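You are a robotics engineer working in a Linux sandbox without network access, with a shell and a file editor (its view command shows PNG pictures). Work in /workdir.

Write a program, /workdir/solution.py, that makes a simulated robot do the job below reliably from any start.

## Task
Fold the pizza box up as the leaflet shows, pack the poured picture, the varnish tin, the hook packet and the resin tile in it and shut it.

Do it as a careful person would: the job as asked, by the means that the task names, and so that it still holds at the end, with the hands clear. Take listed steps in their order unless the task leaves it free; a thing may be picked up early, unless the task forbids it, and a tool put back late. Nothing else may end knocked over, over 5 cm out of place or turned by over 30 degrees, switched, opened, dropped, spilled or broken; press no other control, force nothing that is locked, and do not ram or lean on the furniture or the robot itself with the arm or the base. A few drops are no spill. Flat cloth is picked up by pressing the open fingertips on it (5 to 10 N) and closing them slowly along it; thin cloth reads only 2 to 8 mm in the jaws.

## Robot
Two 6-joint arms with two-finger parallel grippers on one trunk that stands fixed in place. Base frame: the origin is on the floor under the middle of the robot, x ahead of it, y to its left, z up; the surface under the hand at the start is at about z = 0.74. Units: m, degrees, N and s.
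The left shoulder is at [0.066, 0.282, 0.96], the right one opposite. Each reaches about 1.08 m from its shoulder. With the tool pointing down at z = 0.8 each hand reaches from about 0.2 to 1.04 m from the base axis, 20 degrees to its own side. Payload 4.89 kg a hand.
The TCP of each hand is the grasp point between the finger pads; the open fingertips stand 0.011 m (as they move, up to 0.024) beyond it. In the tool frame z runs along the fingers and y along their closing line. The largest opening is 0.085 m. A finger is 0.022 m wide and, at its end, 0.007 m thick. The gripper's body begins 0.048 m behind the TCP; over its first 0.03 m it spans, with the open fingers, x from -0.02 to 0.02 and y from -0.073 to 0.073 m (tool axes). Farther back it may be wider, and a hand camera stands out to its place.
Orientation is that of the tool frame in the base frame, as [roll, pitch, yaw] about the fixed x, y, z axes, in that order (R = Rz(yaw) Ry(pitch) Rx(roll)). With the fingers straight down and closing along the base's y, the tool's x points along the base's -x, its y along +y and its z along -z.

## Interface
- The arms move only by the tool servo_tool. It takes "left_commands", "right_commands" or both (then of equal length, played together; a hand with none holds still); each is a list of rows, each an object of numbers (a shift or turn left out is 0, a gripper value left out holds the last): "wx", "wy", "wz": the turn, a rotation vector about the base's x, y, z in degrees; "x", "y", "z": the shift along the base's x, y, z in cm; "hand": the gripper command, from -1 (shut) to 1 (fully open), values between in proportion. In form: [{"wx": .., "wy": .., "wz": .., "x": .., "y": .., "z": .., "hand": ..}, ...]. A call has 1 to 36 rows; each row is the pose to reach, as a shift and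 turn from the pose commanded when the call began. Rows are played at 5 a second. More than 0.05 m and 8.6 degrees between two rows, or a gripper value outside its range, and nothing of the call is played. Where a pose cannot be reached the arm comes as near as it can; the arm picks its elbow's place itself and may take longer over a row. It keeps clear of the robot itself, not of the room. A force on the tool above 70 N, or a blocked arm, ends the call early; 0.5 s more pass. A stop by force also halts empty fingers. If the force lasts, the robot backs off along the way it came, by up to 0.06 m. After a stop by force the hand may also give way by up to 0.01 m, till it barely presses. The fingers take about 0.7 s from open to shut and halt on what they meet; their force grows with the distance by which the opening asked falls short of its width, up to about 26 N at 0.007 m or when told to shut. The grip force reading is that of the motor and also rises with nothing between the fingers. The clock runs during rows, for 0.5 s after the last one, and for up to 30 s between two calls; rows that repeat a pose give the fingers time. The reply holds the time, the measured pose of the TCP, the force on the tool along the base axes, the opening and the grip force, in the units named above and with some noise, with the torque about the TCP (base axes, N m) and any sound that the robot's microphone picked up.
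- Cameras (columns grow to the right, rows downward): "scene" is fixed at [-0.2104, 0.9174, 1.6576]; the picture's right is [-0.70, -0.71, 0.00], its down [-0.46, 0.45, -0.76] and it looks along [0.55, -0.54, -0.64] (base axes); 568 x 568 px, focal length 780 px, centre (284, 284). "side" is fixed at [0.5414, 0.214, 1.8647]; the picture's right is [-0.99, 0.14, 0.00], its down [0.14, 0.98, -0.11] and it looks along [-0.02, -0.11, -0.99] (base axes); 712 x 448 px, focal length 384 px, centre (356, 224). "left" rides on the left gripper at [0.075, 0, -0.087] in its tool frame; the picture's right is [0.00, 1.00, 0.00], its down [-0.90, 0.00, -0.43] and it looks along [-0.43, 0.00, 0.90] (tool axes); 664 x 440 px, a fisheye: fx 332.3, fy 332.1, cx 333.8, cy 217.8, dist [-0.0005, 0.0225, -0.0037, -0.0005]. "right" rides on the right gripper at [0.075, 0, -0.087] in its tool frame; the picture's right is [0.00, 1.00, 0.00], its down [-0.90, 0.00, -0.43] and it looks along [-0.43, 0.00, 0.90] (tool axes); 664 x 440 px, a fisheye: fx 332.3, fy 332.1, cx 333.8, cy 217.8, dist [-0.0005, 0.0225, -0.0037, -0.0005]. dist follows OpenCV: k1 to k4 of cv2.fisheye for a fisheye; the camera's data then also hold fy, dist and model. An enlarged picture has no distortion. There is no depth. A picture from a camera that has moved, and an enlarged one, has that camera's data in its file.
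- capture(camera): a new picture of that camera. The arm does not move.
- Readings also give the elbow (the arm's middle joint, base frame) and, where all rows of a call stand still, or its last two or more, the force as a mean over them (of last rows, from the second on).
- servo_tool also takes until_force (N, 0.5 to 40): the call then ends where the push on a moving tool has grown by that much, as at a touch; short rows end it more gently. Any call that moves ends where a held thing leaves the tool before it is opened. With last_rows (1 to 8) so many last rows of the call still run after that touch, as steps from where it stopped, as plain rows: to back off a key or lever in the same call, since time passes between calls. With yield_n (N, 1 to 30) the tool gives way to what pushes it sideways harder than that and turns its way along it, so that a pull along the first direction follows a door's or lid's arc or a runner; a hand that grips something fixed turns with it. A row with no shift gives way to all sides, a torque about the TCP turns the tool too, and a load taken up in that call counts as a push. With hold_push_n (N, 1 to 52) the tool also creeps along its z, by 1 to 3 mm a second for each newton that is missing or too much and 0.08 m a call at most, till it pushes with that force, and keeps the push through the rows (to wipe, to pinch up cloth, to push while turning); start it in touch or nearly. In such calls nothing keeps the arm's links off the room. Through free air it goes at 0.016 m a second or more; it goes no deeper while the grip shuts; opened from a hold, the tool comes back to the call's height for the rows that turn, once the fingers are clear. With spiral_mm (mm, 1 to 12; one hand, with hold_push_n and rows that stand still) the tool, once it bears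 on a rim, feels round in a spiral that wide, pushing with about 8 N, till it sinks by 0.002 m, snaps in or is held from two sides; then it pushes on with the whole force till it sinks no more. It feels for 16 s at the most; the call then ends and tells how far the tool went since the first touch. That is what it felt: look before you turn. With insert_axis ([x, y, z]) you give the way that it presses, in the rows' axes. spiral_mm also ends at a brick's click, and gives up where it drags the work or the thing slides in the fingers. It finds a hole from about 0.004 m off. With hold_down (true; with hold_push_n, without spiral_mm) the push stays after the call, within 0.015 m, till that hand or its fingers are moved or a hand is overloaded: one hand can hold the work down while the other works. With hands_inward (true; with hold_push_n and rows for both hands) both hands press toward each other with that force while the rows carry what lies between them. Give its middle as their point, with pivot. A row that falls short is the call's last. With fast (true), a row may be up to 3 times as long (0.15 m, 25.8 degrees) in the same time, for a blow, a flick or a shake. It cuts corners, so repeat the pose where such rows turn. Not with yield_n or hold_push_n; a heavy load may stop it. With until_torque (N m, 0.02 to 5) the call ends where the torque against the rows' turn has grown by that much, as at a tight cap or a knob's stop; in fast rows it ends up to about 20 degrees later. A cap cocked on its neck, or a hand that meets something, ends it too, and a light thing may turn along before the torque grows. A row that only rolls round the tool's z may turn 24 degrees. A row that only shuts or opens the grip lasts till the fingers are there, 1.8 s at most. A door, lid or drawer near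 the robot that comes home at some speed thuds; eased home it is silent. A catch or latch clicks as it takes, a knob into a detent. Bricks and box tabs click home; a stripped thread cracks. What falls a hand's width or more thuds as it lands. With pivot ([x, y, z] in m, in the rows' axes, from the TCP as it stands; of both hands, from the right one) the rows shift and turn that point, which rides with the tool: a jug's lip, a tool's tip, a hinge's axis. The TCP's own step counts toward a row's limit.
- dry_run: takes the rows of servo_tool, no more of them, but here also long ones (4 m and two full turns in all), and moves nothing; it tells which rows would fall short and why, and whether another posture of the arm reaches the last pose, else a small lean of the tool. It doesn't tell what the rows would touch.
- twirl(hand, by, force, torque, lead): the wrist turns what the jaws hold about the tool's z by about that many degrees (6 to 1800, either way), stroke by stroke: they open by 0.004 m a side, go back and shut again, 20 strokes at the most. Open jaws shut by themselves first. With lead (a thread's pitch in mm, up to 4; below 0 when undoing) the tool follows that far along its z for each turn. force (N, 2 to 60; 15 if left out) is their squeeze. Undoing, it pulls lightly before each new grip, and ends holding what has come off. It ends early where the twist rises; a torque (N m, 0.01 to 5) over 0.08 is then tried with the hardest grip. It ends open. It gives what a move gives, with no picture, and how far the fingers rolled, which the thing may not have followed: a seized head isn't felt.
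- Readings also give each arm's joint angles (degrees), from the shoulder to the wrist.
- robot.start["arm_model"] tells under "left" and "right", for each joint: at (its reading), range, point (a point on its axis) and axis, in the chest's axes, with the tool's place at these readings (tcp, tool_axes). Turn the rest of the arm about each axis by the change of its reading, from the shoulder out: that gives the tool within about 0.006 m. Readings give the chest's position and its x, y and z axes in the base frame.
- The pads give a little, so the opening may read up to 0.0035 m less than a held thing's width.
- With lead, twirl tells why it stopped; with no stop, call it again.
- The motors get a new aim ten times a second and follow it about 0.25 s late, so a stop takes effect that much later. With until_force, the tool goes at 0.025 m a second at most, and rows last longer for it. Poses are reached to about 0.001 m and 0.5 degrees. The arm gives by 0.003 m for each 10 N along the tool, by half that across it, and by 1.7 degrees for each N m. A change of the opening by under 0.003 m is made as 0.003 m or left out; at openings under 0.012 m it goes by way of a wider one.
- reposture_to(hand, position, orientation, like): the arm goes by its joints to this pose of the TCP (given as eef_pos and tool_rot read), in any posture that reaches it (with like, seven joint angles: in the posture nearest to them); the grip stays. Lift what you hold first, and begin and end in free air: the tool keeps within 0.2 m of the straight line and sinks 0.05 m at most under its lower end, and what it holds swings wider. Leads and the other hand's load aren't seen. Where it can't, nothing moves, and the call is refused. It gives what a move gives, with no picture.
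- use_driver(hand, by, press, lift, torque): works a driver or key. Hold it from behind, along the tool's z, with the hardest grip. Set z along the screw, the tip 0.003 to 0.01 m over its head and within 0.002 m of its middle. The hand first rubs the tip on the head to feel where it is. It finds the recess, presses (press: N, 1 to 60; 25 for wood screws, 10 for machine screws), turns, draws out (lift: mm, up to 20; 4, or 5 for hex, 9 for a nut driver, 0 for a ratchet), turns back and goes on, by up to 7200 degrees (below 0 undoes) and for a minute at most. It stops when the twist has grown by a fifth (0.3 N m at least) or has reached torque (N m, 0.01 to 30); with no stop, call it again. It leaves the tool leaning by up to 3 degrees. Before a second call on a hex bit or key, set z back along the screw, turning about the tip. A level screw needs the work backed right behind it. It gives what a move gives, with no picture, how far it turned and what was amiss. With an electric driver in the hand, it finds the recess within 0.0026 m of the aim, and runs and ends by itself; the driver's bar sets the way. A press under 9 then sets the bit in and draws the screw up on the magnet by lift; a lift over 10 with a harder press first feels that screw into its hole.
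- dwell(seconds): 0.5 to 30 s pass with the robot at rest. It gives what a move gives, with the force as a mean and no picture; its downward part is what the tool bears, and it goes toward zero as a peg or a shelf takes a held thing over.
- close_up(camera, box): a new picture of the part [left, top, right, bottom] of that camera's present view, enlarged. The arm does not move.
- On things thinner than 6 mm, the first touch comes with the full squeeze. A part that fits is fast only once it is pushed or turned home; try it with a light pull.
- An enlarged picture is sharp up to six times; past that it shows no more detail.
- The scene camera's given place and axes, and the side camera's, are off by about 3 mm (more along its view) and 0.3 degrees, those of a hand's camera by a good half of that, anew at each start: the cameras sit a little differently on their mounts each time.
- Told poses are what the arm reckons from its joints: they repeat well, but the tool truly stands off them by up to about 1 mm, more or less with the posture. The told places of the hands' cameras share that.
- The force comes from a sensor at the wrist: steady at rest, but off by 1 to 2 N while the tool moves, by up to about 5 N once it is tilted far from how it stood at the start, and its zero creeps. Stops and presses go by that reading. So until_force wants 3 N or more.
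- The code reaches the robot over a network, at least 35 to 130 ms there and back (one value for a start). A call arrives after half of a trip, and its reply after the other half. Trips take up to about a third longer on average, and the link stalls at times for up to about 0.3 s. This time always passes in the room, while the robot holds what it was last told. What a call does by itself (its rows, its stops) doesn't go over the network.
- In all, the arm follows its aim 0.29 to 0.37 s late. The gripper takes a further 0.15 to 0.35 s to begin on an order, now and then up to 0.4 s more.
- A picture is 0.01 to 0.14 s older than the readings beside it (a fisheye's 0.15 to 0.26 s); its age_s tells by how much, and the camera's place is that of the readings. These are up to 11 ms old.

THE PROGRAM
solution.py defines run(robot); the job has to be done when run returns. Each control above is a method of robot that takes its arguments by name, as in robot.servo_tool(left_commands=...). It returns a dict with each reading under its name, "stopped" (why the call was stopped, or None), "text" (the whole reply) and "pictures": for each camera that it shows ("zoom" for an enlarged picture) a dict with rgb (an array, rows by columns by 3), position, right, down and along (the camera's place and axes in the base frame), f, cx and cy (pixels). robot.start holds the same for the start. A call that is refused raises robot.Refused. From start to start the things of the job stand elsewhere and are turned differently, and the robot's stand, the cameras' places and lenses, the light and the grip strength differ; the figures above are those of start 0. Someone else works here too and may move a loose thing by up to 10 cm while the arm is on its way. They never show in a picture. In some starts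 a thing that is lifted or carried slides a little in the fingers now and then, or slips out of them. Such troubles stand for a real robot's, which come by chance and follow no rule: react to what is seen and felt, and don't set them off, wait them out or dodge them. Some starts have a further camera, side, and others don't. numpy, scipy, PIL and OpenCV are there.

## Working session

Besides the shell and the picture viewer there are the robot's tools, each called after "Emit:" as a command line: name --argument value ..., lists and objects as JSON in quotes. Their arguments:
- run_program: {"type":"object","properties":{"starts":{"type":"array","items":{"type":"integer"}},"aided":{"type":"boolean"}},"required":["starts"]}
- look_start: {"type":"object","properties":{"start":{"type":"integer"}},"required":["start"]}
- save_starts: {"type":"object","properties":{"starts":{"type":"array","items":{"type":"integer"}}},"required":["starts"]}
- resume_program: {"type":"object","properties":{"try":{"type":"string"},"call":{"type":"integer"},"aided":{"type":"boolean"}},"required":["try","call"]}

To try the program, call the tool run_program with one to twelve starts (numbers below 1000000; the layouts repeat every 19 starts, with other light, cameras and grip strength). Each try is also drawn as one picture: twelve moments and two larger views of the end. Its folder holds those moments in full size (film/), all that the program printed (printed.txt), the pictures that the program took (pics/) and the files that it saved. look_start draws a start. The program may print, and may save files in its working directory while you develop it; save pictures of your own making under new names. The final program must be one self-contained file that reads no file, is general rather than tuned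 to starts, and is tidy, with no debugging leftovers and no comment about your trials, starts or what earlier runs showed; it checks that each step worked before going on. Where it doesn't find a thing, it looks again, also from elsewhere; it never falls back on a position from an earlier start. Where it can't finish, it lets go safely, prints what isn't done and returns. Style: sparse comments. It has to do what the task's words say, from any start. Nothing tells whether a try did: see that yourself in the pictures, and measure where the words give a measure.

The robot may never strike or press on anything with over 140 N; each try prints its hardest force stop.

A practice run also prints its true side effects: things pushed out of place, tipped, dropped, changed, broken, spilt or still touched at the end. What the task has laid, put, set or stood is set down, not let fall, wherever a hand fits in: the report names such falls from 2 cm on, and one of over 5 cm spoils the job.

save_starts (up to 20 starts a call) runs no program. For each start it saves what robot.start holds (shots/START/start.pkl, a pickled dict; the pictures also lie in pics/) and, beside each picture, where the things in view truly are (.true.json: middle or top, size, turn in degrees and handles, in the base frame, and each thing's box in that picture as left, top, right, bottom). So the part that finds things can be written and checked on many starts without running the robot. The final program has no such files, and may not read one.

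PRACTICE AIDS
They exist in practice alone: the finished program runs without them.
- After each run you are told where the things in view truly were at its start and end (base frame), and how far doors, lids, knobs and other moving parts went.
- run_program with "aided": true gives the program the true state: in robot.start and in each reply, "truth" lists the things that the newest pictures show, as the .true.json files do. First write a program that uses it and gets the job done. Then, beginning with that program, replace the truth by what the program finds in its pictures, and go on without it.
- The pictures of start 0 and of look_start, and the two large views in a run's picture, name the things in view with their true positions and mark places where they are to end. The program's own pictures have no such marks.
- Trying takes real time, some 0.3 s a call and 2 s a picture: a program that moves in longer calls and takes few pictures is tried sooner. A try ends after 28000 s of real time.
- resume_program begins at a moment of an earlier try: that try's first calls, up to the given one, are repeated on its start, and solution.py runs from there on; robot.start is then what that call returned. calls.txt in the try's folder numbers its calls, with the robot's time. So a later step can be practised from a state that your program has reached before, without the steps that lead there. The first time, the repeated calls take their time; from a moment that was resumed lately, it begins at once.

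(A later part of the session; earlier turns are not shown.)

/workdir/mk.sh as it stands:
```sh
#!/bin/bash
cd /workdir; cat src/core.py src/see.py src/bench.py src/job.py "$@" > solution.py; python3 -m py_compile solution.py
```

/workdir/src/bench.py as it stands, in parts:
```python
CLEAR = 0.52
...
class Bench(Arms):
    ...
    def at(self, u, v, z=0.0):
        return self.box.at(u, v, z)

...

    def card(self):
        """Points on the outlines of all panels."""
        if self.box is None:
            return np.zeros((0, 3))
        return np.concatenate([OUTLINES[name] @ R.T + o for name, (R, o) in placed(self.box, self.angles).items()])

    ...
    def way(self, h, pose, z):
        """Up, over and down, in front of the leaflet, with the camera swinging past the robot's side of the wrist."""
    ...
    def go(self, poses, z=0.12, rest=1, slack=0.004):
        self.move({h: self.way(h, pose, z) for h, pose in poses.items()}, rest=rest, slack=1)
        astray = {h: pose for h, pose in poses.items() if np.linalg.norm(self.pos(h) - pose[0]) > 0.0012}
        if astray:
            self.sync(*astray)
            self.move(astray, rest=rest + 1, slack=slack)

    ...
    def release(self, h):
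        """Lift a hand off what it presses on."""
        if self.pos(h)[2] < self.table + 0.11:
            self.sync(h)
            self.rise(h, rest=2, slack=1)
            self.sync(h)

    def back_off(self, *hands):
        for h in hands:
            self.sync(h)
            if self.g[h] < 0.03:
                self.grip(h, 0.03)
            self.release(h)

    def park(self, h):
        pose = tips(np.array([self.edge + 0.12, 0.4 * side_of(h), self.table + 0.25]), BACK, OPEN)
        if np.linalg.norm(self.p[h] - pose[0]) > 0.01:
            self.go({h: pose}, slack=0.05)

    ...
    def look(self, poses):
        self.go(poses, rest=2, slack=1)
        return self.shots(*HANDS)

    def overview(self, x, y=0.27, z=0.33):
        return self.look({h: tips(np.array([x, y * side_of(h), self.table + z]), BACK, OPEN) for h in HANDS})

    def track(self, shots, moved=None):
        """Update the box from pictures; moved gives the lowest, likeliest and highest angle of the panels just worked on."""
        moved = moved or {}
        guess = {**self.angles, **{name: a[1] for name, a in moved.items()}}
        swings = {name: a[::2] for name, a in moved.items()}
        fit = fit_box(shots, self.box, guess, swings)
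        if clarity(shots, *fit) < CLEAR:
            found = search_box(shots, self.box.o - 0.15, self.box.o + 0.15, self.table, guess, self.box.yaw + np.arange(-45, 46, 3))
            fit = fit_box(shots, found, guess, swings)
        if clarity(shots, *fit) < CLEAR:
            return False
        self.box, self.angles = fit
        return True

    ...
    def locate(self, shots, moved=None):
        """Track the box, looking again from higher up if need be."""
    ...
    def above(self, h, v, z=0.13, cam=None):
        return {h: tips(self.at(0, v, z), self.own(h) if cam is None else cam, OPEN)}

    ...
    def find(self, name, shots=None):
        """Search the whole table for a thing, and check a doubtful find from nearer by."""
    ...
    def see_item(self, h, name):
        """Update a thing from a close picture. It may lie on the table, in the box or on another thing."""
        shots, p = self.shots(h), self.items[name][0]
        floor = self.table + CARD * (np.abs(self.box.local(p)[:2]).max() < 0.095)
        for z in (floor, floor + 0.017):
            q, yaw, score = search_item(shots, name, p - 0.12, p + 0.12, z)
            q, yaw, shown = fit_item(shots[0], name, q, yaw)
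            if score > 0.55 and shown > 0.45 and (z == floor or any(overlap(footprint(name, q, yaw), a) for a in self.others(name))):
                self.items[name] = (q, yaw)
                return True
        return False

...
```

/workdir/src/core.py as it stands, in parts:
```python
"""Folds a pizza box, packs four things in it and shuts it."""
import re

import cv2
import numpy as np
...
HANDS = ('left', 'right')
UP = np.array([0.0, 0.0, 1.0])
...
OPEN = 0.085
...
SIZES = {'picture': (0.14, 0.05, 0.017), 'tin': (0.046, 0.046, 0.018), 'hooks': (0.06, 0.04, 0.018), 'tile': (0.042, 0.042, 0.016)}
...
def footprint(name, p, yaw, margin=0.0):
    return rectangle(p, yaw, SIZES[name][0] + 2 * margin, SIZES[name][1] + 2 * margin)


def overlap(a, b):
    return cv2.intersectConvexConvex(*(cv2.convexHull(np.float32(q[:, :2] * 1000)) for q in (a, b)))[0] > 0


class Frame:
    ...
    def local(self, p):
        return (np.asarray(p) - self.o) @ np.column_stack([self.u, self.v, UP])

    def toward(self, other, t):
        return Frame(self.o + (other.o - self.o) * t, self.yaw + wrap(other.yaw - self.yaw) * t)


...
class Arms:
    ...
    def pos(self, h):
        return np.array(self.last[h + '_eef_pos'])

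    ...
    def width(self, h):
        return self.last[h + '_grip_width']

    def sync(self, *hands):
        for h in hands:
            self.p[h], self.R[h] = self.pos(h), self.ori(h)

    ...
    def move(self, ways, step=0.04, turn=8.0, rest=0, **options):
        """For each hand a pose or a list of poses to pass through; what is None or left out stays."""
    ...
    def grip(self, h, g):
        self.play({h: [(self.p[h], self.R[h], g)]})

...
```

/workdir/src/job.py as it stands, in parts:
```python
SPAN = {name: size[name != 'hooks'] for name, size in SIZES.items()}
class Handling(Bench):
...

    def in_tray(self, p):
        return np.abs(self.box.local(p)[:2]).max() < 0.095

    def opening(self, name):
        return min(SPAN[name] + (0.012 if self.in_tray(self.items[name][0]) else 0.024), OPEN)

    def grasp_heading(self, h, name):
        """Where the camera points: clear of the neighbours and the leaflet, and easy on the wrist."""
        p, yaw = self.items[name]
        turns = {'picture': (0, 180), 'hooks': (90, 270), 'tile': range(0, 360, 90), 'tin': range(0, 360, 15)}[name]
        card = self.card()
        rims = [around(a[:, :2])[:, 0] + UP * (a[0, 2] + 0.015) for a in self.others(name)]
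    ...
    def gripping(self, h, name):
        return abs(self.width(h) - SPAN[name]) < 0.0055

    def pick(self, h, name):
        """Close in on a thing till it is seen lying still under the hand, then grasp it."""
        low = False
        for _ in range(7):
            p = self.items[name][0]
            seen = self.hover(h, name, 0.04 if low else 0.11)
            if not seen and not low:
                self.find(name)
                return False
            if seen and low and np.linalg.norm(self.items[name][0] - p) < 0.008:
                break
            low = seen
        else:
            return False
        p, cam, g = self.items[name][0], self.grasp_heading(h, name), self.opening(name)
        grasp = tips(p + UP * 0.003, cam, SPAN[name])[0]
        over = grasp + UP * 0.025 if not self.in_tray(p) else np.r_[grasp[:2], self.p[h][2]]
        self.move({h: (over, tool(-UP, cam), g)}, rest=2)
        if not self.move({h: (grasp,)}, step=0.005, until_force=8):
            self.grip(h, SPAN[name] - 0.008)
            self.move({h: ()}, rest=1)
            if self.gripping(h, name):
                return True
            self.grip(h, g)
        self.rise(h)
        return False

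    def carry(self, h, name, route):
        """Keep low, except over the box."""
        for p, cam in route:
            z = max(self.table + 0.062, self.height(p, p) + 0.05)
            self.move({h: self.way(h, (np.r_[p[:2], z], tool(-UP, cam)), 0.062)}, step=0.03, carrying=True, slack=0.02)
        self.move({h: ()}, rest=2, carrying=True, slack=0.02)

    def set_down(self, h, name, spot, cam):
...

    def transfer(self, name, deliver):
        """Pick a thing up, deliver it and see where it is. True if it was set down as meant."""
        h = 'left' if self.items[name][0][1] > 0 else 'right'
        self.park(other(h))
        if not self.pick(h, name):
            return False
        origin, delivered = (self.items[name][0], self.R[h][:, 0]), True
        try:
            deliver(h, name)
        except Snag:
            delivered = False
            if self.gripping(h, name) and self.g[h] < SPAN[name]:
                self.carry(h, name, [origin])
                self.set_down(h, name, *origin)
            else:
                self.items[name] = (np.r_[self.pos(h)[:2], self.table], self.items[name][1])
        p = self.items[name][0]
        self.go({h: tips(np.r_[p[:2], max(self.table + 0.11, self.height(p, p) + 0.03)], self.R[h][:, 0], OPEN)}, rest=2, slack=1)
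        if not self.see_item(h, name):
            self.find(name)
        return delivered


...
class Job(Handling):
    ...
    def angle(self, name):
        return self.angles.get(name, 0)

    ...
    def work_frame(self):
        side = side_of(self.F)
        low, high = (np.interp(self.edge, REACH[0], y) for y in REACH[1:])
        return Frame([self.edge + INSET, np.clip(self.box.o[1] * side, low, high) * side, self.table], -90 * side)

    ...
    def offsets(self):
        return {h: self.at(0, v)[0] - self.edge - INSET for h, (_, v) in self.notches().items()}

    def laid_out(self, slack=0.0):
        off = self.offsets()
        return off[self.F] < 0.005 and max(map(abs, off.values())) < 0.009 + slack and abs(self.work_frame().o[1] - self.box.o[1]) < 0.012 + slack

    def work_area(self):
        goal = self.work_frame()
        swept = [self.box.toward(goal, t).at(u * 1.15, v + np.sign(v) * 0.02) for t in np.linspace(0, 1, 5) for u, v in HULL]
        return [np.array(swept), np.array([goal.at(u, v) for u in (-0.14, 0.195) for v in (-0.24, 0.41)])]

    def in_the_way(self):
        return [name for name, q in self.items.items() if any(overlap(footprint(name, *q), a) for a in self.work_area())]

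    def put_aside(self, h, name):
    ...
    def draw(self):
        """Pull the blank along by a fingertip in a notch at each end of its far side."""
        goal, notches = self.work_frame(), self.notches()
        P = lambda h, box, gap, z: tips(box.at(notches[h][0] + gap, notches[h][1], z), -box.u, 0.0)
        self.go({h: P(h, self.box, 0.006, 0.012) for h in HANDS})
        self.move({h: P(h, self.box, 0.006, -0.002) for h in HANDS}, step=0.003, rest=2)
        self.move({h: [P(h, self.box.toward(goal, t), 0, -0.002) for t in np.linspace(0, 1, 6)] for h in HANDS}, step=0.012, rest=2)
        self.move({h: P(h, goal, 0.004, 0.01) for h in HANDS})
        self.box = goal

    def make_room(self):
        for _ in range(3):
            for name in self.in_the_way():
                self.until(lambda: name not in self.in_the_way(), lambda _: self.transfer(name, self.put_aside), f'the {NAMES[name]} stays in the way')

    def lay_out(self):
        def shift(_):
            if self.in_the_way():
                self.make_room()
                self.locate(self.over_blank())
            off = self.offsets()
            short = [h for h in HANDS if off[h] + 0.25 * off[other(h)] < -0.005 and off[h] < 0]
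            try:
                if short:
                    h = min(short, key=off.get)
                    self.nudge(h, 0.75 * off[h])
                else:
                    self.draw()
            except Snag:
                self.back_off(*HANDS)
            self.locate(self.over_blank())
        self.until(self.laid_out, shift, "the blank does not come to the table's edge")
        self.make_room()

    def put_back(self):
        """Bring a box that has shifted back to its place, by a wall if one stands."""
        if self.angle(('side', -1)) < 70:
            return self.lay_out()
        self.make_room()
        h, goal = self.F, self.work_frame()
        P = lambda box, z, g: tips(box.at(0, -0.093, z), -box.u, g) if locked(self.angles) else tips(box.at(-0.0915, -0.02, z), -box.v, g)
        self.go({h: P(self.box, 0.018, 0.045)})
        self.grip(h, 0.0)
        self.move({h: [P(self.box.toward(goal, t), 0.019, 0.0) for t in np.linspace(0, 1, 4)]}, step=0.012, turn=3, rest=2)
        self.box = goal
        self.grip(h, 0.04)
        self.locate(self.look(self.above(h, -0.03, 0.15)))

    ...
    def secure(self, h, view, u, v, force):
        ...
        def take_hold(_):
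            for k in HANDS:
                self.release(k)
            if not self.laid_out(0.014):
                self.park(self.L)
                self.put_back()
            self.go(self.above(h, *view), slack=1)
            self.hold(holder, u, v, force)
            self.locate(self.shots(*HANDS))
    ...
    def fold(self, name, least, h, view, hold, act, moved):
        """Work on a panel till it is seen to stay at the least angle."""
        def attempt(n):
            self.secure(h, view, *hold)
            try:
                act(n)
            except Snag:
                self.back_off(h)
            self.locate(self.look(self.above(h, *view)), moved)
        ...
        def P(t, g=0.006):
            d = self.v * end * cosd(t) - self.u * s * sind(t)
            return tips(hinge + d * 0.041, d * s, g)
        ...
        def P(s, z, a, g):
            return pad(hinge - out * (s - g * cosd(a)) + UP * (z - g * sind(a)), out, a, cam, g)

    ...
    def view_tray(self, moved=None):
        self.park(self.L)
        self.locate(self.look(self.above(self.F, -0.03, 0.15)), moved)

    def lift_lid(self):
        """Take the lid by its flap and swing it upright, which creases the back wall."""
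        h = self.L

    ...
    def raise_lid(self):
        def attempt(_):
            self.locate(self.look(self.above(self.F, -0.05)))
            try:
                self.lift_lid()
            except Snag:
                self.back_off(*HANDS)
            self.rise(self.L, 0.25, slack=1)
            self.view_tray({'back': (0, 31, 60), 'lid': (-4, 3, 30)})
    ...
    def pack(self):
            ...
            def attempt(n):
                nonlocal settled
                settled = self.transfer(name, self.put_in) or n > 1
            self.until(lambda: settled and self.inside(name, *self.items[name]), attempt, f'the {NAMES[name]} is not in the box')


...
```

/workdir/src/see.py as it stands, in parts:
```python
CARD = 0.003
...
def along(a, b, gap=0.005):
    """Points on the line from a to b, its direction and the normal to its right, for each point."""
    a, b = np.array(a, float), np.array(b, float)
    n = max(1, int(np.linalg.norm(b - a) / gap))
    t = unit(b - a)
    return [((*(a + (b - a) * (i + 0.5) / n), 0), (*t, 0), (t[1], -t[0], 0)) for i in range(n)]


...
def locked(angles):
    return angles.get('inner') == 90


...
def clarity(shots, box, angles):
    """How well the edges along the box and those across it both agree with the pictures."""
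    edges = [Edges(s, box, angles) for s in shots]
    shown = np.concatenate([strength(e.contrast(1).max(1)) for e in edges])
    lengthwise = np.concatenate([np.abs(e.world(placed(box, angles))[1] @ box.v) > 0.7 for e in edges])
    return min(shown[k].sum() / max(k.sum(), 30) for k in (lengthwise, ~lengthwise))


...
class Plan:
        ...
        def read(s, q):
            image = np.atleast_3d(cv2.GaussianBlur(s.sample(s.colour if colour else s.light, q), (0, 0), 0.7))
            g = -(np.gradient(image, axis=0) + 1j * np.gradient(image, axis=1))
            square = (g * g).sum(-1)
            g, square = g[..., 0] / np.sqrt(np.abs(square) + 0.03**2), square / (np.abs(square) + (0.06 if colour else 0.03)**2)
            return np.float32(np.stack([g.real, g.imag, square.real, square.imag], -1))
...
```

```bash
cd /workdir && python3 - <<'EOF'
def rep(a,b):
    global s
    assert s.count(a)==1,(s.count(a),a)
    s=s.replace(a,b)
s=open('src/bench.py').read()
rep("""        if clarity(shots, *fit) < CLEAR:
            return False
        self.box, self.angles = fit
        return True
""","""        if clarity(shots, *fit) < CLEAR:
            return False
        self.adopt(*fit)
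        return True
""")
rep("""            return False
        self.box, self.angles = fit
        return True
""","""            return False
        self.adopt(*fit)
        return True
""")
rep("""    def card(self):""","""    def in_tray(self, p):
        return locked(self.angles) and np.abs(self.box.local(p)[:2]).max() < 0.095

    def adopt(self, box, angles):
        \"\"\"Take a new state of the box over; what lies in it has gone along.\"\"\"
        for name, (p, yaw) in self.items.items():
            if self.in_tray(p):
                self.items[name] = (box.at(*self.box.local(p)), yaw + box.yaw - self.box.yaw)
        self.box, self.angles = box, angles

    def card(self):""")
rep("floor = self.table + CARD * (np.abs(self.box.local(p)[:2]).max() < 0.095)","floor = self.table + CARD * self.in_tray(p)")
rep("""        for h in hands:
            self.sync(h)
            if self.g[h] < 0.03:
                self.grip(h, 0.03)
            self.release(h)
""","""        for h in hands * 2:
            with suppress(Snag):
                if self.pos(h)[2] < self.table + 0.11 or self.width(h) > self.g[h] + 0.002:
                    self.sync(h)
                    self.grip(h, min(self.width(h) + 0.02, OPEN))
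                self.release(h)
""")
open('src/bench.py','w').write(s)
s=open('src/core.py').read()
rep("import re\n","import re\nfrom contextlib import suppress\n")
open('src/core.py','w').write(s)
s=open('src/job.py').read()
rep("""    def in_tray(self, p):
        return np.abs(self.box.local(p)[:2]).max() < 0.095

""","")
rep("""            if self.gripping(h, name) and self.g[h] < SPAN[name]:
                self.carry(h, name, [origin])
                self.set_down(h, name, *origin)
            else:
                self.items[name] = (np.r_[self.pos(h)[:2], self.table], self.items[name][1])
""","""            self.give_up(h, name, origin)
""")
rep("""    def transfer(self, name, deliver):""","""    def give_up(self, h, name, origin):
        \"\"\"Take a thing that is still held back to where it lay, or else lower it on the spot.\"\"\"
        held = lambda: self.gripping(h, name) and self.g[h] < SPAN[name]
        if held():
            with suppress(Snag):
                self.carry(h, name, [origin])
                return self.set_down(h, name, *origin)
        self.items[name] = (np.r_[self.pos(h)[:2], self.table], self.items[name][1])
        if held():
            self.move({h: (self.items[name][0] + UP * 0.02,)}, step=0.003, until_force=4, slack=1)
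            self.grip(h, SPAN[name] + 0.007)

    def transfer(self, name, deliver):""")
rep("""        return [name for name, q in self.items.items() if any(overlap(footprint(name, *q), a) for a in self.work_area())]
""","""        return [name for name, q in self.items.items() if not self.in_tray(q[0]) and any(overlap(footprint(name, *q), a) for a in self.work_area())]
""")
rep("""        self.box = goal
        self.grip(h, 0.04)
""","""        self.adopt(goal, self.angles)
        self.grip(h, 0.03)
""")
rep("self.go({h: P(self.box, 0.018, 0.045)})","self.go({h: P(self.box, 0.024, 0.045)})")
rep("P(self.box.toward(goal, t), 0.019, 0.0)","P(self.box.toward(goal, t), 0.024, 0.0)")
rep("""    def laid_out(self, slack=0.0):
        off = self.offsets()
        return off[self.F] < 0.005 and max(map(abs, off.values())) < 0.009 + slack and abs(self.work_frame().o[1] - self.box.o[1]) < 0.012 + slack
""","""    def laid_out(self, slack=0.0):
        off = self.offsets()
        overhangs = off[self.F] < 0.005 or self.angle('front') > 25
        return overhangs and max(map(abs, off.values())) < 0.009 + slack and abs(self.work_frame().o[1] - self.box.o[1]) < 0.012 + slack
""")
rep("""        self.make_room()
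        h, goal = self.F, self.work_frame()
""","""        self.make_room()
        self.park(self.L)
        h, goal = self.F, self.work_frame()
""")
rep("""                self.park(self.L)
                self.put_back()
""","""                self.put_back()
""")
rep("""        def attempt(n):
            self.secure(h, view, *hold)
""","""        def attempt(n):
            if n == 2:
                self.recheck()
            self.secure(h, view, *hold)
""")
rep("""    def lay_out(self):""","""    def recheck(self):
        \"\"\"Something may have been moved into the way.\"\"\"
        for h in HANDS:
            self.release(h)
        shots = self.overview(self.edge + 0.1) + self.overview(self.edge + 0.27)
        for name in SIZES:
            self.find(name, shots)
        self.make_room()

    def lay_out(self):""")
rep("""        self.locate(self.look(self.above(self.F, -0.03, 0.15)), moved)

    def lift_lid""","""        self.locate(self.look(self.above(self.F, -0.03, 0.15)), moved)
        if not self.laid_out(0.02):
            self.put_back()

    def lift_lid""")
rep("""            self.locate(self.look(self.above(self.F, -0.05)))
            try:
                self.lift_lid()""","""            self.locate(self.look(self.above(self.F, -0.05)))
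            if not self.laid_out(0.02):
                self.put_back()
            try:
                self.lift_lid()""")
rep("""                nonlocal settled
""","""                nonlocal settled
                if n or not self.laid_out(0.02):
                    self.view_tray()
""")
open('src/job.py','w').write(s)
EOF
sed -n '/def back_off/,/def park/p' src/bench.py
```

```text
    def back_off(self, *hands):
        for h in hands * 2:
            with suppress(Snag):
                if self.pos(h)[2] < self.table + 0.11 or self.width(h) > self.g[h] + 0.002:
                    self.sync(h)
                    self.grip(h, min(self.width(h) + 0.02, OPEN))
                self.release(h)

    def park(self, h):
```

```bash
cd /workdir && python3 - <<'EOF'
s=open('src/bench.py').read()
a="""                if self.pos(h)[2] < self.table + 0.11 or self.width(h) > self.g[h] + 0.002:
                    self.sync(h)
                    self.grip(h, min(self.width(h) + 0.02, OPEN))
"""
assert a in s
s=s.replace(a,"""                self.sync(h)
                if self.width(h) > self.g[h] + 0.002:
                    self.grip(h, min(self.width(h) + 0.045, OPEN))
""")
open('src/bench.py','w').write(s)
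EOF
./mk.sh src/log.py; python3 -m pyflakes solution.py 2>/dev/null | head
```

```text
(no output)
```

Emit:
run_program --starts '[19,21,22,24,26,27,29,33,35,36,37,48]' --aided true

```text
start 19: the program ran to its end; ended at 787 s after 355 calls; force stops 0; side effects: none; picture: runs/047_start19/film.png
truly, at the start (base frame, m): pizza box middle [0.536, 0.169, 0.741], turned 173.0 degrees; poured picture middle [0.559, 0.478, 0.748], turned -149.0 degrees; pizza box inside top [0.536, 0.168, 0.743], turned 173.0 degrees; varnish tin middle [0.674, 0.45, 0.749], turned -86.0 degrees; hook packet middle [0.693, -0.201, 0.749], turned 59.0 degrees; resin tile middle [0.459, -0.274, 0.748], turned -9.0 degrees; pizza box lid flap middle [0.493, -0.175, 0.741], turned to 0.0 degrees (shut 90.0, open 0.0); pizza box lid middle [0.507, -0.065, 0.741], turned to 0.0 degrees (shut 90.0, open 0.0); pizza box left lid wing middle [0.612, -0.081, 0.741], turned to 0.0 degrees (shut 90.0, open 0.0); pizza box right lid wing middle [0.402, -0.055, 0.741], turned to 0.0 degrees (shut 90.0, open 0.0); pizza box inner wall middle [0.558, 0.343, 0.741], turned to 0.0 degrees (shut 90.0, open 0.0); pizza box wall top middle [0.554, 0.316, 0.741], turned to -0.0 degrees (shut 90.0, open 0.0); pizza box back wall middle [0.521, 0.049, 0.741], turned to -0.0 degrees (shut 90.0, open 0.0); pizza box left back ear middle [0.636, 0.036, 0.741], turned to 0.0 degrees (shut 90.0, open 0.0); pizza box front wall middle [0.551, 0.289, 0.741], turned to -0.0 degrees (shut 90.0, open 0.0); pizza box left front ear middle [0.666, 0.277, 0.741], turned to -0.0 degrees (shut 90.0, open 0.0)
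truly, at the end (base frame, m): pizza box middle [0.45, 0.131, 0.741], turned -180.0 degrees; poured picture middle [0.452, 0.077, 0.751], turned -90.0 degrees; pizza box inside top [0.45, 0.129, 0.743], turned -180.0 degrees; varnish tin middle [0.399, 0.153, 0.752], turned -101.0 degrees; hook packet middle [0.452, 0.149, 0.752], turned 91.0 degrees; resin tile middle [0.506, 0.153, 0.751], turned 0.0 degrees; pizza box wall top middle [0.45, 0.224, 0.789], turned to 94.8 degrees (shut 90.0, open 0.0); pizza box left front ear middle [0.512, 0.225, 0.765], turned to 89.6 degrees (shut 90.0, open 0.0); pizza box front wall middle [0.45, 0.228, 0.766], turned to 89.4 degrees (shut 90.0, open 0.0); pizza box lid flap middle [0.45, 0.216, 0.769], turned to 86.9 degrees (shut 90.0, open 0.0); pizza box inner wall middle [0.45, 0.22, 0.765], turned to 84.3 degrees (shut 90.0, open 0.0); pizza box right front ear middle [0.387, 0.224, 0.766], turned to 89.6 degrees (shut 90.0, open 0.0); pizza box lid middle [0.45, 0.124, 0.789], turned to 92.7 degrees (shut 90.0, open 0.0); pizza box left lid wing middle [0.535, 0.127, 0.771], turned to 96.0 degrees (shut 90.0, open 0.0); pizza box left side middle [0.542, 0.131, 0.766], turned to 90.1 degrees (shut 90.0, open 0.0); pizza box right lid wing middle [0.365, 0.126, 0.771], turned to 97.0 degrees (shut 90.0, open 0.0)
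truly, parts that move: pizza box lid flap turns from 90 (shut) to 0 (open) degrees: 0 at the start, 0 to 106.3 on the way, 86.9 at the end; pizza box lid turns from 90 (shut) to 0 (open) degrees: 0 at the start, 0 to 92.7 on the way, 92.7 at the end; pizza box left lid wing turns from 90 (shut) to 0 (open) degrees: 0 at the start, 0 to 162.7 on the way, 96 at the end; pizza box right lid wing turns from 90 (shut) to 0 (open) degrees: 0 at the start, 0 to 164.3 on the way, 97 at the end; pizza box inner wall turns from 90 (shut) to 0 (open) degrees: 0 at the start, 0 to 100.3 on the way, 84.3 at the end; pizza box wall top turns from 90 (shut) to 0 (open) degrees: -0 at the start, -0.2 to 98.2 on the way, 94.8 at the end; pizza box back wall turns from 90 (shut) to 0 (open) degrees: -0 at the start, -0.1 to 90.5 on the way, 87.4 at the end; pizza box left back ear turns from 90 (shut) to 0 (open) degrees: 0 at the start, -75 to 145 on the way, 89.4 at the end
The box is folded, packed and shut.

start 21: the program ran to its end; ended at 781 s after 349 calls; force stops 0; side effects: none; picture: runs/047_start21/film.png
truly, at the start (base frame, m): pizza box middle [0.754, 0.126, 0.741], turned -180.0 degrees; poured picture middle [0.709, 0.497, 0.748], turned 111.0 degrees; pizza box inside top [0.754, 0.124, 0.743], turned -180.0 degrees; varnish tin middle [0.681, 0.389, 0.749], turned 101.0 degrees; hook packet middle [0.781, -0.316, 0.749], turned 19.0 degrees; resin tile middle [0.954, -0.25, 0.748], turned 139.0 degrees; pizza box right lid wing middle [0.65, -0.115, 0.741], turned to 0.0 degrees (shut 90.0, open 0.0); pizza box right back ear middle [0.639, 0.004, 0.741], turned to 0.0 degrees (shut 90.0, open 0.0); pizza box lid middle [0.756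, -0.111, 0.741], turned to 0.0 degrees (shut 90.0, open 0.0); pizza box right front ear middle [0.637, 0.247, 0.741], turned to -0.0 degrees (shut 90.0, open 0.0); pizza box inner wall middle [0.752, 0.301, 0.741], turned to 0.0 degrees (shut 90.0, open 0.0); pizza box lid flap middle [0.757, -0.222, 0.741], turned to 0.0 degrees (shut 90.0, open 0.0); pizza box back wall middle [0.755, 0.005, 0.741], turned to -0.0 degrees (shut 90.0, open 0.0); pizza box wall top middle [0.752, 0.274, 0.741], turned to -0.0 degrees (shut 90.0, open 0.0); pizza box front wall middle [0.753, 0.246, 0.741], turned to -0.0 degrees (shut 90.0, open 0.0); pizza box right side middle [0.638, 0.125, 0.741], turned to 0.0 degrees (shut 90.0, open 0.0)
truly, at the end (base frame, m): pizza box middle [0.647, 0.049, 0.741], turned 180.0 degrees; poured picture middle [0.647, -0.005, 0.751], turned 89.0 degrees; pizza box inside top [0.647, 0.047, 0.743], turned 180.0 degrees; varnish tin middle [0.594, 0.072, 0.752], turned 85.0 degrees; hook packet middle [0.648, 0.067, 0.752], turned 90.0 degrees; resin tile middle [0.702, 0.072, 0.751], turned 89.0 degrees; pizza box wall top middle [0.647, 0.142, 0.79], turned to 90.0 degrees (shut 90.0, open 0.0); pizza box left front ear middle [0.709, 0.142, 0.765], turned to 89.6 degrees (shut 90.0, open 0.0); pizza box front wall middle [0.647, 0.146, 0.766], turned to 89.4 degrees (shut 90.0, open 0.0); pizza box inner wall middle [0.647, 0.139, 0.766], turned to 89.2 degrees (shut 90.0, open 0.0); pizza box lid flap middle [0.647, 0.134, 0.769], turned to 86.9 degrees (shut 90.0, open 0.0); pizza box right front ear middle [0.585, 0.143, 0.766], turned to 89.6 degrees (shut 90.0, open 0.0); pizza box lid middle [0.647, 0.042, 0.789], turned to 92.8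 degrees (shut 90.0, open 0.0); pizza box left side middle [0.738, 0.048, 0.766], turned to 90.3 degrees (shut 90.0, open 0.0); pizza box left lid wing middle [0.732, 0.045, 0.77], turned to 95.8 degrees (shut 90.0, open 0.0); pizza box back wall middle [0.646, -0.049, 0.766], turned to 87.4 degrees (shut 90.0, open 0.0)
truly, parts that move: pizza box right lid wing turns from 90 (shut) to 0 (open) degrees: 0 at the start, 0 to 163.8 on the way, 96.5 at the end; pizza box right back ear turns from 90 (shut) to 0 (open) degrees: 0 at the start, -76.7 to 144.8 on the way, 89.4 at the end; pizza box lid turns from 90 (shut) to 0 (open) degrees: 0 at the start, 0 to 92.8 on the way, 92.8 at the end; pizza box right front ear turns from 90 (shut) to 0 (open) degrees: -0 at the start, -76.8 to 147.4 on the way, 89.6 at the end; pizza box inner wall turns from 90 (shut) to 0 (open) degrees: 0 at the start, 0 to 102.3 on the way, 89.2 at the end; pizza box lid flap turns from 90 (shut) to 0 (open) degrees: 0 at the start, 0 to 97.9 on the way, 86.9 at the end; pizza box back wall turns from 90 (shut) to 0 (open) degrees: -0 at the start, -0.1 to 90.5 on the way, 87.4 at the end; pizza box wall top turns from 90 (shut) to 0 (open) degrees: -0 at the start, -0.1 to 98.2 on the way, 90 at the end
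The box is folded, packed and shut.

start 22: the program ran to its end; ended at 525 s after 246 calls; force stops 0; side effects: none; picture: runs/047_start22/film.png
truly, at the start (base frame, m): pizza box middle [0.616, -0.046, 0.741], turned -21.0 degrees; poured picture middle [0.546, 0.368, 0.748], turned -71.0 degrees; pizza box inside top [0.617, -0.044, 0.743], turned -21.0 degrees; varnish tin middle [0.489, 0.202, 0.749], turned -123.0 degrees; hook packet middle [0.47, -0.244, 0.749], turned 24.0 degrees; resin tile middle [0.861, -0.473, 0.748], turned 10.0 degrees; pizza box lid flap middle [0.739, 0.279, 0.741], turned to 0.0 degrees (shut 90.0, open 0.0); pizza box lid middle [0.699, 0.175, 0.741], turned to 0.0 degrees (shut 90.0, open 0.0); pizza box inner wall middle [0.554, -0.21, 0.741], turned to 0.0 degrees (shut 90.0, open 0.0); pizza box left lid wing middle [0.601, 0.215, 0.741], turned to 0.0 degrees (shut 90.0, open 0.0); pizza box wall top middle [0.564, -0.185, 0.741], turned to -0.0 degrees (shut 90.0, open 0.0); pizza box right front ear middle [0.681, -0.201, 0.741], turned to -0.0 degrees (shut 90.0, open 0.0); pizza box front wall middle [0.573, -0.159, 0.741], turned to -0.0 degrees (shut 90.0, open 0.0); pizza box right lid wing middle [0.799, 0.141, 0.741], turned to 0.0 degrees (shut 90.0, open 0.0); pizza box back wall middle [0.659, 0.067, 0.741], turned to -0.0 degrees (shut 90.0, open 0.0); pizza box left front ear middle [0.465, -0.12, 0.741], turned to -0.0 degrees (shut 90.0, open 0.0)
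truly, at the end (base frame, m): pizza box middle [0.496, -0.059, 0.742], turned 0.0 degrees; poured picture middle [0.53, 0.42, 0.748], turned -90.0 degrees; pizza box inside top [0.496, -0.058, 0.743], turned 0.0 degrees; varnish tin middle [0.67, 0.4, 0.749], turned -108.0 degrees; hook packet middle [0.529, -0.36, 0.749], turned 89.0 degrees; resin tile middle [0.861, -0.473, 0.748], turned 10.0 degrees; pizza box wall top middle [0.496, -0.153, 0.79], turned to 85.4 degrees (shut 90.0, open 0.0); pizza box left back ear middle [0.432, 0.036, 0.765], turned to 86.4 degrees (shut 90.0, open 0.0); pizza box right back ear middle [0.561, 0.036, 0.765], turned to 85.2 degrees (shut 90.0, open 0.0); pizza box inner wall middle [0.496, -0.149, 0.766], turned to 93.7 degrees (shut 90.0, open 0.0); pizza box front wall middle [0.496, -0.156, 0.766], turned to 89.4 degrees (shut 90.0, open 0.0); pizza box back wall middle [0.497, 0.062, 0.741], turned to -0.0 degrees (shut 90.0, open 0.0); pizza box right front ear middle [0.558, -0.153, 0.766], turned to 89.6 degrees (shut 90.0, open 0.0); pizza box left side middle [0.405, -0.059, 0.766], turned to 90.0 degrees (shut 90.0, open 0.0); pizza box left front ear middle [0.434, -0.152, 0.766], turned to 89.6 degrees (shut 90.0, open 0.0); pizza box right side middle [0.588, -0.06, 0.766], turned to 90.0 degrees (shut 90.0, open 0.0)
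truly, parts that move: pizza box lid flap turns from 90 (shut) to 0 (open) degrees: 0 at the start, 0 to 0.1 on the way, 0.1 at the end; pizza box lid turns from 90 (shut) to 0 (open) degrees: 0 at the start, 0 to 0 on the way, 0 at the end; pizza box inner wall turns from 90 (shut) to 0 (open) degrees: 0 at the start, 0 to 99.5 on the way, 93.7 at the end; pizza box left lid wing turns from 90 (shut) to 0 (open) degrees: 0 at the start, 0 to 0 on the way, -0 at the end; pizza box wall top turns from 90 (shut) to 0 (open) degrees: -0 at the start, -0 to 98.2 on the way, 85.4 at the end; pizza box right front ear turns from 90 (shut) to 0 (open) degrees: -0 at the start, -75.5 to 144 on the way, 89.6 at the end; pizza box front wall turns from 90 (shut) to 0 (open) degrees: -0 at the start, -0.3 to 90.6 on the way, 89.4 at the end; pizza box right lid wing turns from 90 (shut) to 0 (open) degrees: 0 at the start, 0 to 0 on the way, 0 at the end
Stopped: the front wall does not lock. Not done: lock the front wall, fold the wings and the flap, raise the lid, pack the things, shut the box.

start 24: the program ran to its end; ended at 916 s after 404 calls; force stops 0; side effects: none; picture: runs/047_start24/film.png
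truly, at the start (base frame, m): pizza box middle [0.577, 0.109, 0.741], turned 174.0 degrees; poured picture middle [0.69, 0.365, 0.748], turned 101.0 degrees; pizza box inside top [0.577, 0.108, 0.743], turned 174.0 degrees; varnish tin middle [0.593, 0.456, 0.749], turned -92.0 degrees; hook packet middle [0.553, -0.47, 0.749], turned -22.0 degrees; resin tile middle [0.595, -0.384, 0.748], turned -131.0 degrees; pizza box left front ear middle [0.704, 0.22, 0.741], turned to -0.0 degrees (shut 90.0, open 0.0); pizza box wall top middle [0.592, 0.257, 0.741], turned to -0.0 degrees (shut 90.0, open 0.0); pizza box inner wall middle [0.594, 0.284, 0.741], turned to 0.0 degrees (shut 90.0, open 0.0); pizza box lid middle [0.554, -0.126, 0.741], turned to 0.0 degrees (shut 90.0, open 0.0); pizza box front wall middle [0.589, 0.229, 0.741], turned to -0.0 degrees (shut 90.0, open 0.0); pizza box lid flap middle [0.543, -0.236, 0.741], turned to 0.0 degrees (shut 90.0, open 0.0); pizza box right lid wing middle [0.448, -0.119, 0.741], turned to 0.0 degrees (shut 90.0, open 0.0); pizza box left lid wing middle [0.659, -0.139, 0.741], turned to 0.0 degrees (shut 90.0, open 0.0); pizza box back wall middle [0.565, -0.011, 0.741], turned to -0.0 degrees (shut 90.0, open 0.0); pizza box left side middle [0.692, 0.098, 0.741], turned to 0.0 degrees (shut 90.0, open 0.0)
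truly, at the end (base frame, m): pizza box middle [0.45, 0.119, 0.741], turned 180.0 degrees; poured picture middle [0.451, 0.068, 0.751], turned 90.0 degrees; pizza box inside top [0.45, 0.117, 0.743], turned 180.0 degrees; varnish tin middle [0.398, 0.144, 0.752], turned -107.0 degrees; hook packet middle [0.451, 0.141, 0.752], turned -90.0 degrees; resin tile middle [0.505, 0.147, 0.751], turned -89.0 degrees; pizza box wall top middle [0.45, 0.212, 0.79], turned to 88.4 degrees (shut 90.0, open 0.0); pizza box left front ear middle [0.512, 0.212, 0.766], turned to 89.6 degrees (shut 90.0, open 0.0); pizza box front wall middle [0.45, 0.216, 0.766], turned to 89.4 degrees (shut 90.0, open 0.0); pizza box inner wall middle [0.45, 0.209, 0.766], turned to 90.8 degrees (shut 90.0, open 0.0); pizza box lid flap middle [0.45, 0.204, 0.77], turned to 86.9 degrees (shut 90.0, open 0.0); pizza box right front ear middle [0.387, 0.212, 0.766], turned to 89.6 degrees (shut 90.0, open 0.0); pizza box lid middle [0.45, 0.112, 0.789], turned to 92.7 degrees (shut 90.0, open 0.0); pizza box left lid wing middle [0.534, 0.115, 0.771], turned to 97.3 degrees (shut 90.0, open 0.0); pizza box left side middle [0.541, 0.119, 0.766], turned to 90.0 degrees (shut 90.0, open 0.0); pizza box right lid wing middle [0.365, 0.115, 0.771], turned to 97.3 degrees (shut 90.0, open 0.0)
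truly, parts that move: pizza box left front ear turns from 90 (shut) to 0 (open) degrees: -0 at the start, -75.7 to 144.8 on the way, 89.6 at the end; pizza box wall top turns from 90 (shut) to 0 (open) degrees: -0 at the start, -0 to 98.1 on the way, 88.4 at the end; pizza box inner wall turns from 90 (shut) to 0 (open) degrees: 0 at the start, 0 to 109.2 on the way, 90.8 at the end; pizza box lid turns from 90 (shut) to 0 (open) degrees: 0 at the start, -0.2 to 92.7 on the way, 92.7 at the end; pizza box front wall turns from 90 (shut) to 0 (open) degrees: -0 at the start, -0.7 to 90.6 on the way, 89.4 at the end; pizza box lid flap turns from 90 (shut) to 0 (open) degrees: 0 at the start, 0 to 107 on the way, 86.9 at the end; pizza box right lid wing turns from 90 (shut) to 0 (open) degrees: 0 at the start, 0 to 164.1 on the way, 97.3 at the end; pizza box left lid wing turns from 90 (shut) to 0 (open) degrees: 0 at the start, 0 to 164.3 on the way, 97.3 at the end
The box is folded, packed and shut.

start 26: the program ran to its end; ended at 730 s after 324 calls; force stops 0; side effects: none; picture: runs/047_start26/film.png
truly, at the start (base frame, m): pizza box middle [0.677, 0.012, 0.741], turned 170.0 degrees; poured picture middle [0.855, 0.376, 0.748], turned -75.0 degrees; pizza box inside top [0.677, 0.01, 0.743], turned 170.0 degrees; varnish tin middle [0.791, 0.25, 0.749], turned -159.0 degrees; hook packet middle [0.844, -0.408, 0.749], turned 61.0 degrees; resin tile middle [0.562, -0.493, 0.748], turned -101.0 degrees; pizza box right front ear middle [0.584, 0.152, 0.741], turned to -0.0 degrees (shut 90.0, open 0.0); pizza box right side middle [0.563, 0.032, 0.741], turned to 0.0 degrees (shut 90.0, open 0.0); pizza box front wall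 middle [0.698, 0.131, 0.741], turned to -0.0 degrees (shut 90.0, open 0.0); pizza box wall top middle [0.703, 0.158, 0.741], turned to -0.0 degrees (shut 90.0, open 0.0); pizza box lid flap middle [0.617, -0.33, 0.741], turned to 0.0 degrees (shut 90.0, open 0.0); pizza box inner wall middle [0.707, 0.184, 0.741], turned to 0.0 degrees (shut 90.0, open 0.0); pizza box right lid wing middle [0.532, -0.206, 0.741], turned to 0.0 degrees (shut 90.0, open 0.0); pizza box lid middle [0.637, -0.221, 0.741], turned to 0.0 degrees (shut 90.0, open 0.0); pizza box right back ear middle [0.543, -0.087, 0.741], turned to 0.0 degrees (shut 90.0, open 0.0); pizza box left lid wing middle [0.74, -0.242, 0.741], turned to 0.0 degrees (shut 90.0, open 0.0)
truly, at the end (base frame, m): pizza box middle [0.546, 0.025, 0.741], turned -180.0 degrees; poured picture middle [0.547, -0.027, 0.751], turned -90.0 degrees; pizza box inside top [0.546, 0.023, 0.743], turned -180.0 degrees; varnish tin middle [0.494, 0.049, 0.752], turned -69.0 degrees; hook packet middle [0.548, 0.046, 0.752], turned 90.0 degrees; resin tile middle [0.602, 0.05, 0.751], turned -90.0 degrees; pizza box wall top middle [0.546, 0.118, 0.79], turned to 89.0 degrees (shut 90.0, open 0.0); pizza box left front ear middle [0.608, 0.119, 0.766], turned to 89.6 degrees (shut 90.0, open 0.0); pizza box front wall middle [0.546, 0.122, 0.766], turned to 89.4 degrees (shut 90.0, open 0.0); pizza box inner wall middle [0.546, 0.115, 0.766], turned to 90.1 degrees (shut 90.0, open 0.0); pizza box lid flap middle [0.546, 0.11, 0.77], turned to 86.9 degrees (shut 90.0, open 0.0); pizza box right front ear middle [0.484, 0.118, 0.765], turned to 89.6 degrees (shut 90.0, open 0.0); pizza box back wall middle [0.547, -0.073,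 0.766], turned to 87.4 degrees (shut 90.0, open 0.0); pizza box left back ear middle [0.611, -0.068, 0.765], turned to 89.4 degrees (shut 90.0, open 0.0); pizza box right back ear middle [0.482, -0.069, 0.765], turned to 89.4 degrees (shut 90.0, open 0.0); pizza box lid middle [0.546, 0.018, 0.789], turned to 92.7 degrees (shut 90.0, open 0.0)
truly, parts that move: pizza box right front ear turns from 90 (shut) to 0 (open) degrees: -0 at the start, -76.3 to 146.8 on the way, 89.6 at the end; pizza box right side turns from 90 (shut) to 0 (open) degrees: 0 at the start, 0 to 160.1 on the way, 90 at the end; pizza box front wall turns from 90 (shut) to 0 (open) degrees: -0 at the start, -0.4 to 90.6 on the way, 89.4 at the end; pizza box wall top turns from 90 (shut) to 0 (open) degrees: -0 at the start, -0.2 to 98.2 on the way, 89 at the end; pizza box lid flap turns from 90 (shut) to 0 (open) degrees: 0 at the start, 0 to 99.3 on the way, 86.9 at the end; pizza box inner wall turns from 90 (shut) to 0 (open) degrees: 0 at the start, 0 to 100.9 on the way, 90.1 at the end; pizza box right lid wing turns from 90 (shut) to 0 (open) degrees: 0 at the start, 0 to 163.9 on the way, 96.6 at the end; pizza box lid turns from 90 (shut) to 0 (open) degrees: 0 at the start, -0.1 to 92.7 on the way, 92.7 at the end
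The box is folded, packed and shut.

start 27: the program ran to its end; ended at 804 s after 351 calls; force stops 0; side effects: none; picture: runs/047_start27/film.png
truly, at the start (base frame, m): pizza box middle [0.783, 0.093, 0.741], turned -172.0 degrees; poured picture middle [0.701, 0.454, 0.748], turned -35.0 degrees; pizza box inside top [0.783, 0.091, 0.743], turned -172.0 degrees; varnish tin middle [0.603, 0.339, 0.749], turned 92.0 degrees; hook packet middle [0.873, -0.357, 0.749], turned -51.0 degrees; resin tile middle [0.666, -0.449, 0.748], turned -134.0 degrees; pizza box right front ear middle [0.65, 0.197, 0.741], turned to -0.0 degrees (shut 90.0, open 0.0); pizza box inner wall middle [0.757, 0.266, 0.741], turned to 0.0 degrees (shut 90.0, open 0.0); pizza box right lid wing middle [0.713, -0.16, 0.741], turned to 0.0 degrees (shut 90.0, open 0.0); pizza box wall top middle [0.761, 0.239, 0.741], turned to -0.0 degrees (shut 90.0, open 0.0); pizza box right back ear middle [0.686, -0.043, 0.741], turned to 0.0 degrees (shut 90.0, open 0.0); pizza box front wall middle [0.765, 0.212, 0.741], turned to -0.0 degrees (shut 90.0, open 0.0); pizza box right side middle [0.668, 0.076, 0.741], turned to 0.0 degrees (shut 90.0, open 0.0); pizza box lid middle [0.817, -0.141, 0.741], turned to 0.0 degrees (shut 90.0, open 0.0); pizza box left front ear middle [0.879, 0.231, 0.741], turned to -0.0 degrees (shut 90.0, open 0.0); pizza box back wall middle [0.8, -0.027, 0.741], turned to -0.0 degrees (shut 90.0, open 0.0)
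truly, at the end (base frame, m): pizza box middle [0.598, 0.101, 0.741], turned -180.0 degrees; poured picture middle [0.598, 0.05, 0.751], turned -90.0 degrees; pizza box inside top [0.598, 0.1, 0.743], turned -180.0 degrees; varnish tin middle [0.546, 0.127, 0.752], turned 92.0 degrees; hook packet middle [0.599, 0.123, 0.752], turned -90.0 degrees; resin tile middle [0.654, 0.129, 0.751], turned -90.0 degrees; pizza box wall top middle [0.598, 0.195, 0.79], turned to 87.7 degrees (shut 90.0, open 0.0); pizza box left front ear middle [0.66, 0.195, 0.766], turned to 89.6 degrees (shut 90.0, open 0.0); pizza box front wall middle [0.597, 0.198, 0.766], turned to 89.4 degrees (shut 90.0, open 0.0); pizza box inner wall middle [0.598, 0.191, 0.766], turned to 91.5 degrees (shut 90.0, open 0.0); pizza box lid flap middle [0.598, 0.187, 0.769], turned to 86.9 degrees (shut 90.0, open 0.0); pizza box right front ear middle [0.535, 0.195, 0.765], turned to 89.6 degrees (shut 90.0, open 0.0); pizza box lid middle [0.598, 0.094, 0.789], turned to 92.8 degrees (shut 90.0, open 0.0); pizza box left lid wing middle [0.683, 0.098, 0.77], turned to 94.0 degrees (shut 90.0, open 0.0); pizza box left side middle [0.689, 0.101, 0.766], turned to 90.0 degrees (shut 90.0, open 0.0); pizza box right lid wing middle [0.512, 0.097, 0.77], turned to 94.1 degrees (shut 90.0, open 0.0)
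truly, parts that move: pizza box right front ear turns from 90 (shut) to 0 (open) degrees: -0 at the start, -78 to 145.3 on the way, 89.6 at the end; pizza box inner wall turns from 90 (shut) to 0 (open) degrees: 0 at the start, 0 to 109.4 on the way, 91.5 at the end; pizza box right lid wing turns from 90 (shut) to 0 (open) degrees: 0 at the start, 0 to 159.8 on the way, 94.1 at the end; pizza box wall top turns from 90 (shut) to 0 (open) degrees: -0 at the start, -0.1 to 98.3 on the way, 87.7 at the end; pizza box right back ear turns from 90 (shut) to 0 (open) degrees: 0 at the start, -78 to 146.1 on the way, 89.4 at the end; pizza box front wall turns from 90 (shut) to 0 (open) degrees: -0 at the start, -0.4 to 90.6 on the way, 89.4 at the end; pizza box right side turns from 90 (shut) to 0 (open) degrees: 0 at the start, 0 to 160.6 on the way, 90.1 at the end; pizza box lid turns from 90 (shut) to 0 (open) degrees: 0 at the start, 0 to 92.8 on the way, 92.8 at the end
The box is folded, packed and shut.

start 29: the program ran to its end; ended at 818 s after 360 calls; force stops 0; side effects: none; picture: runs/047_start29/film.png
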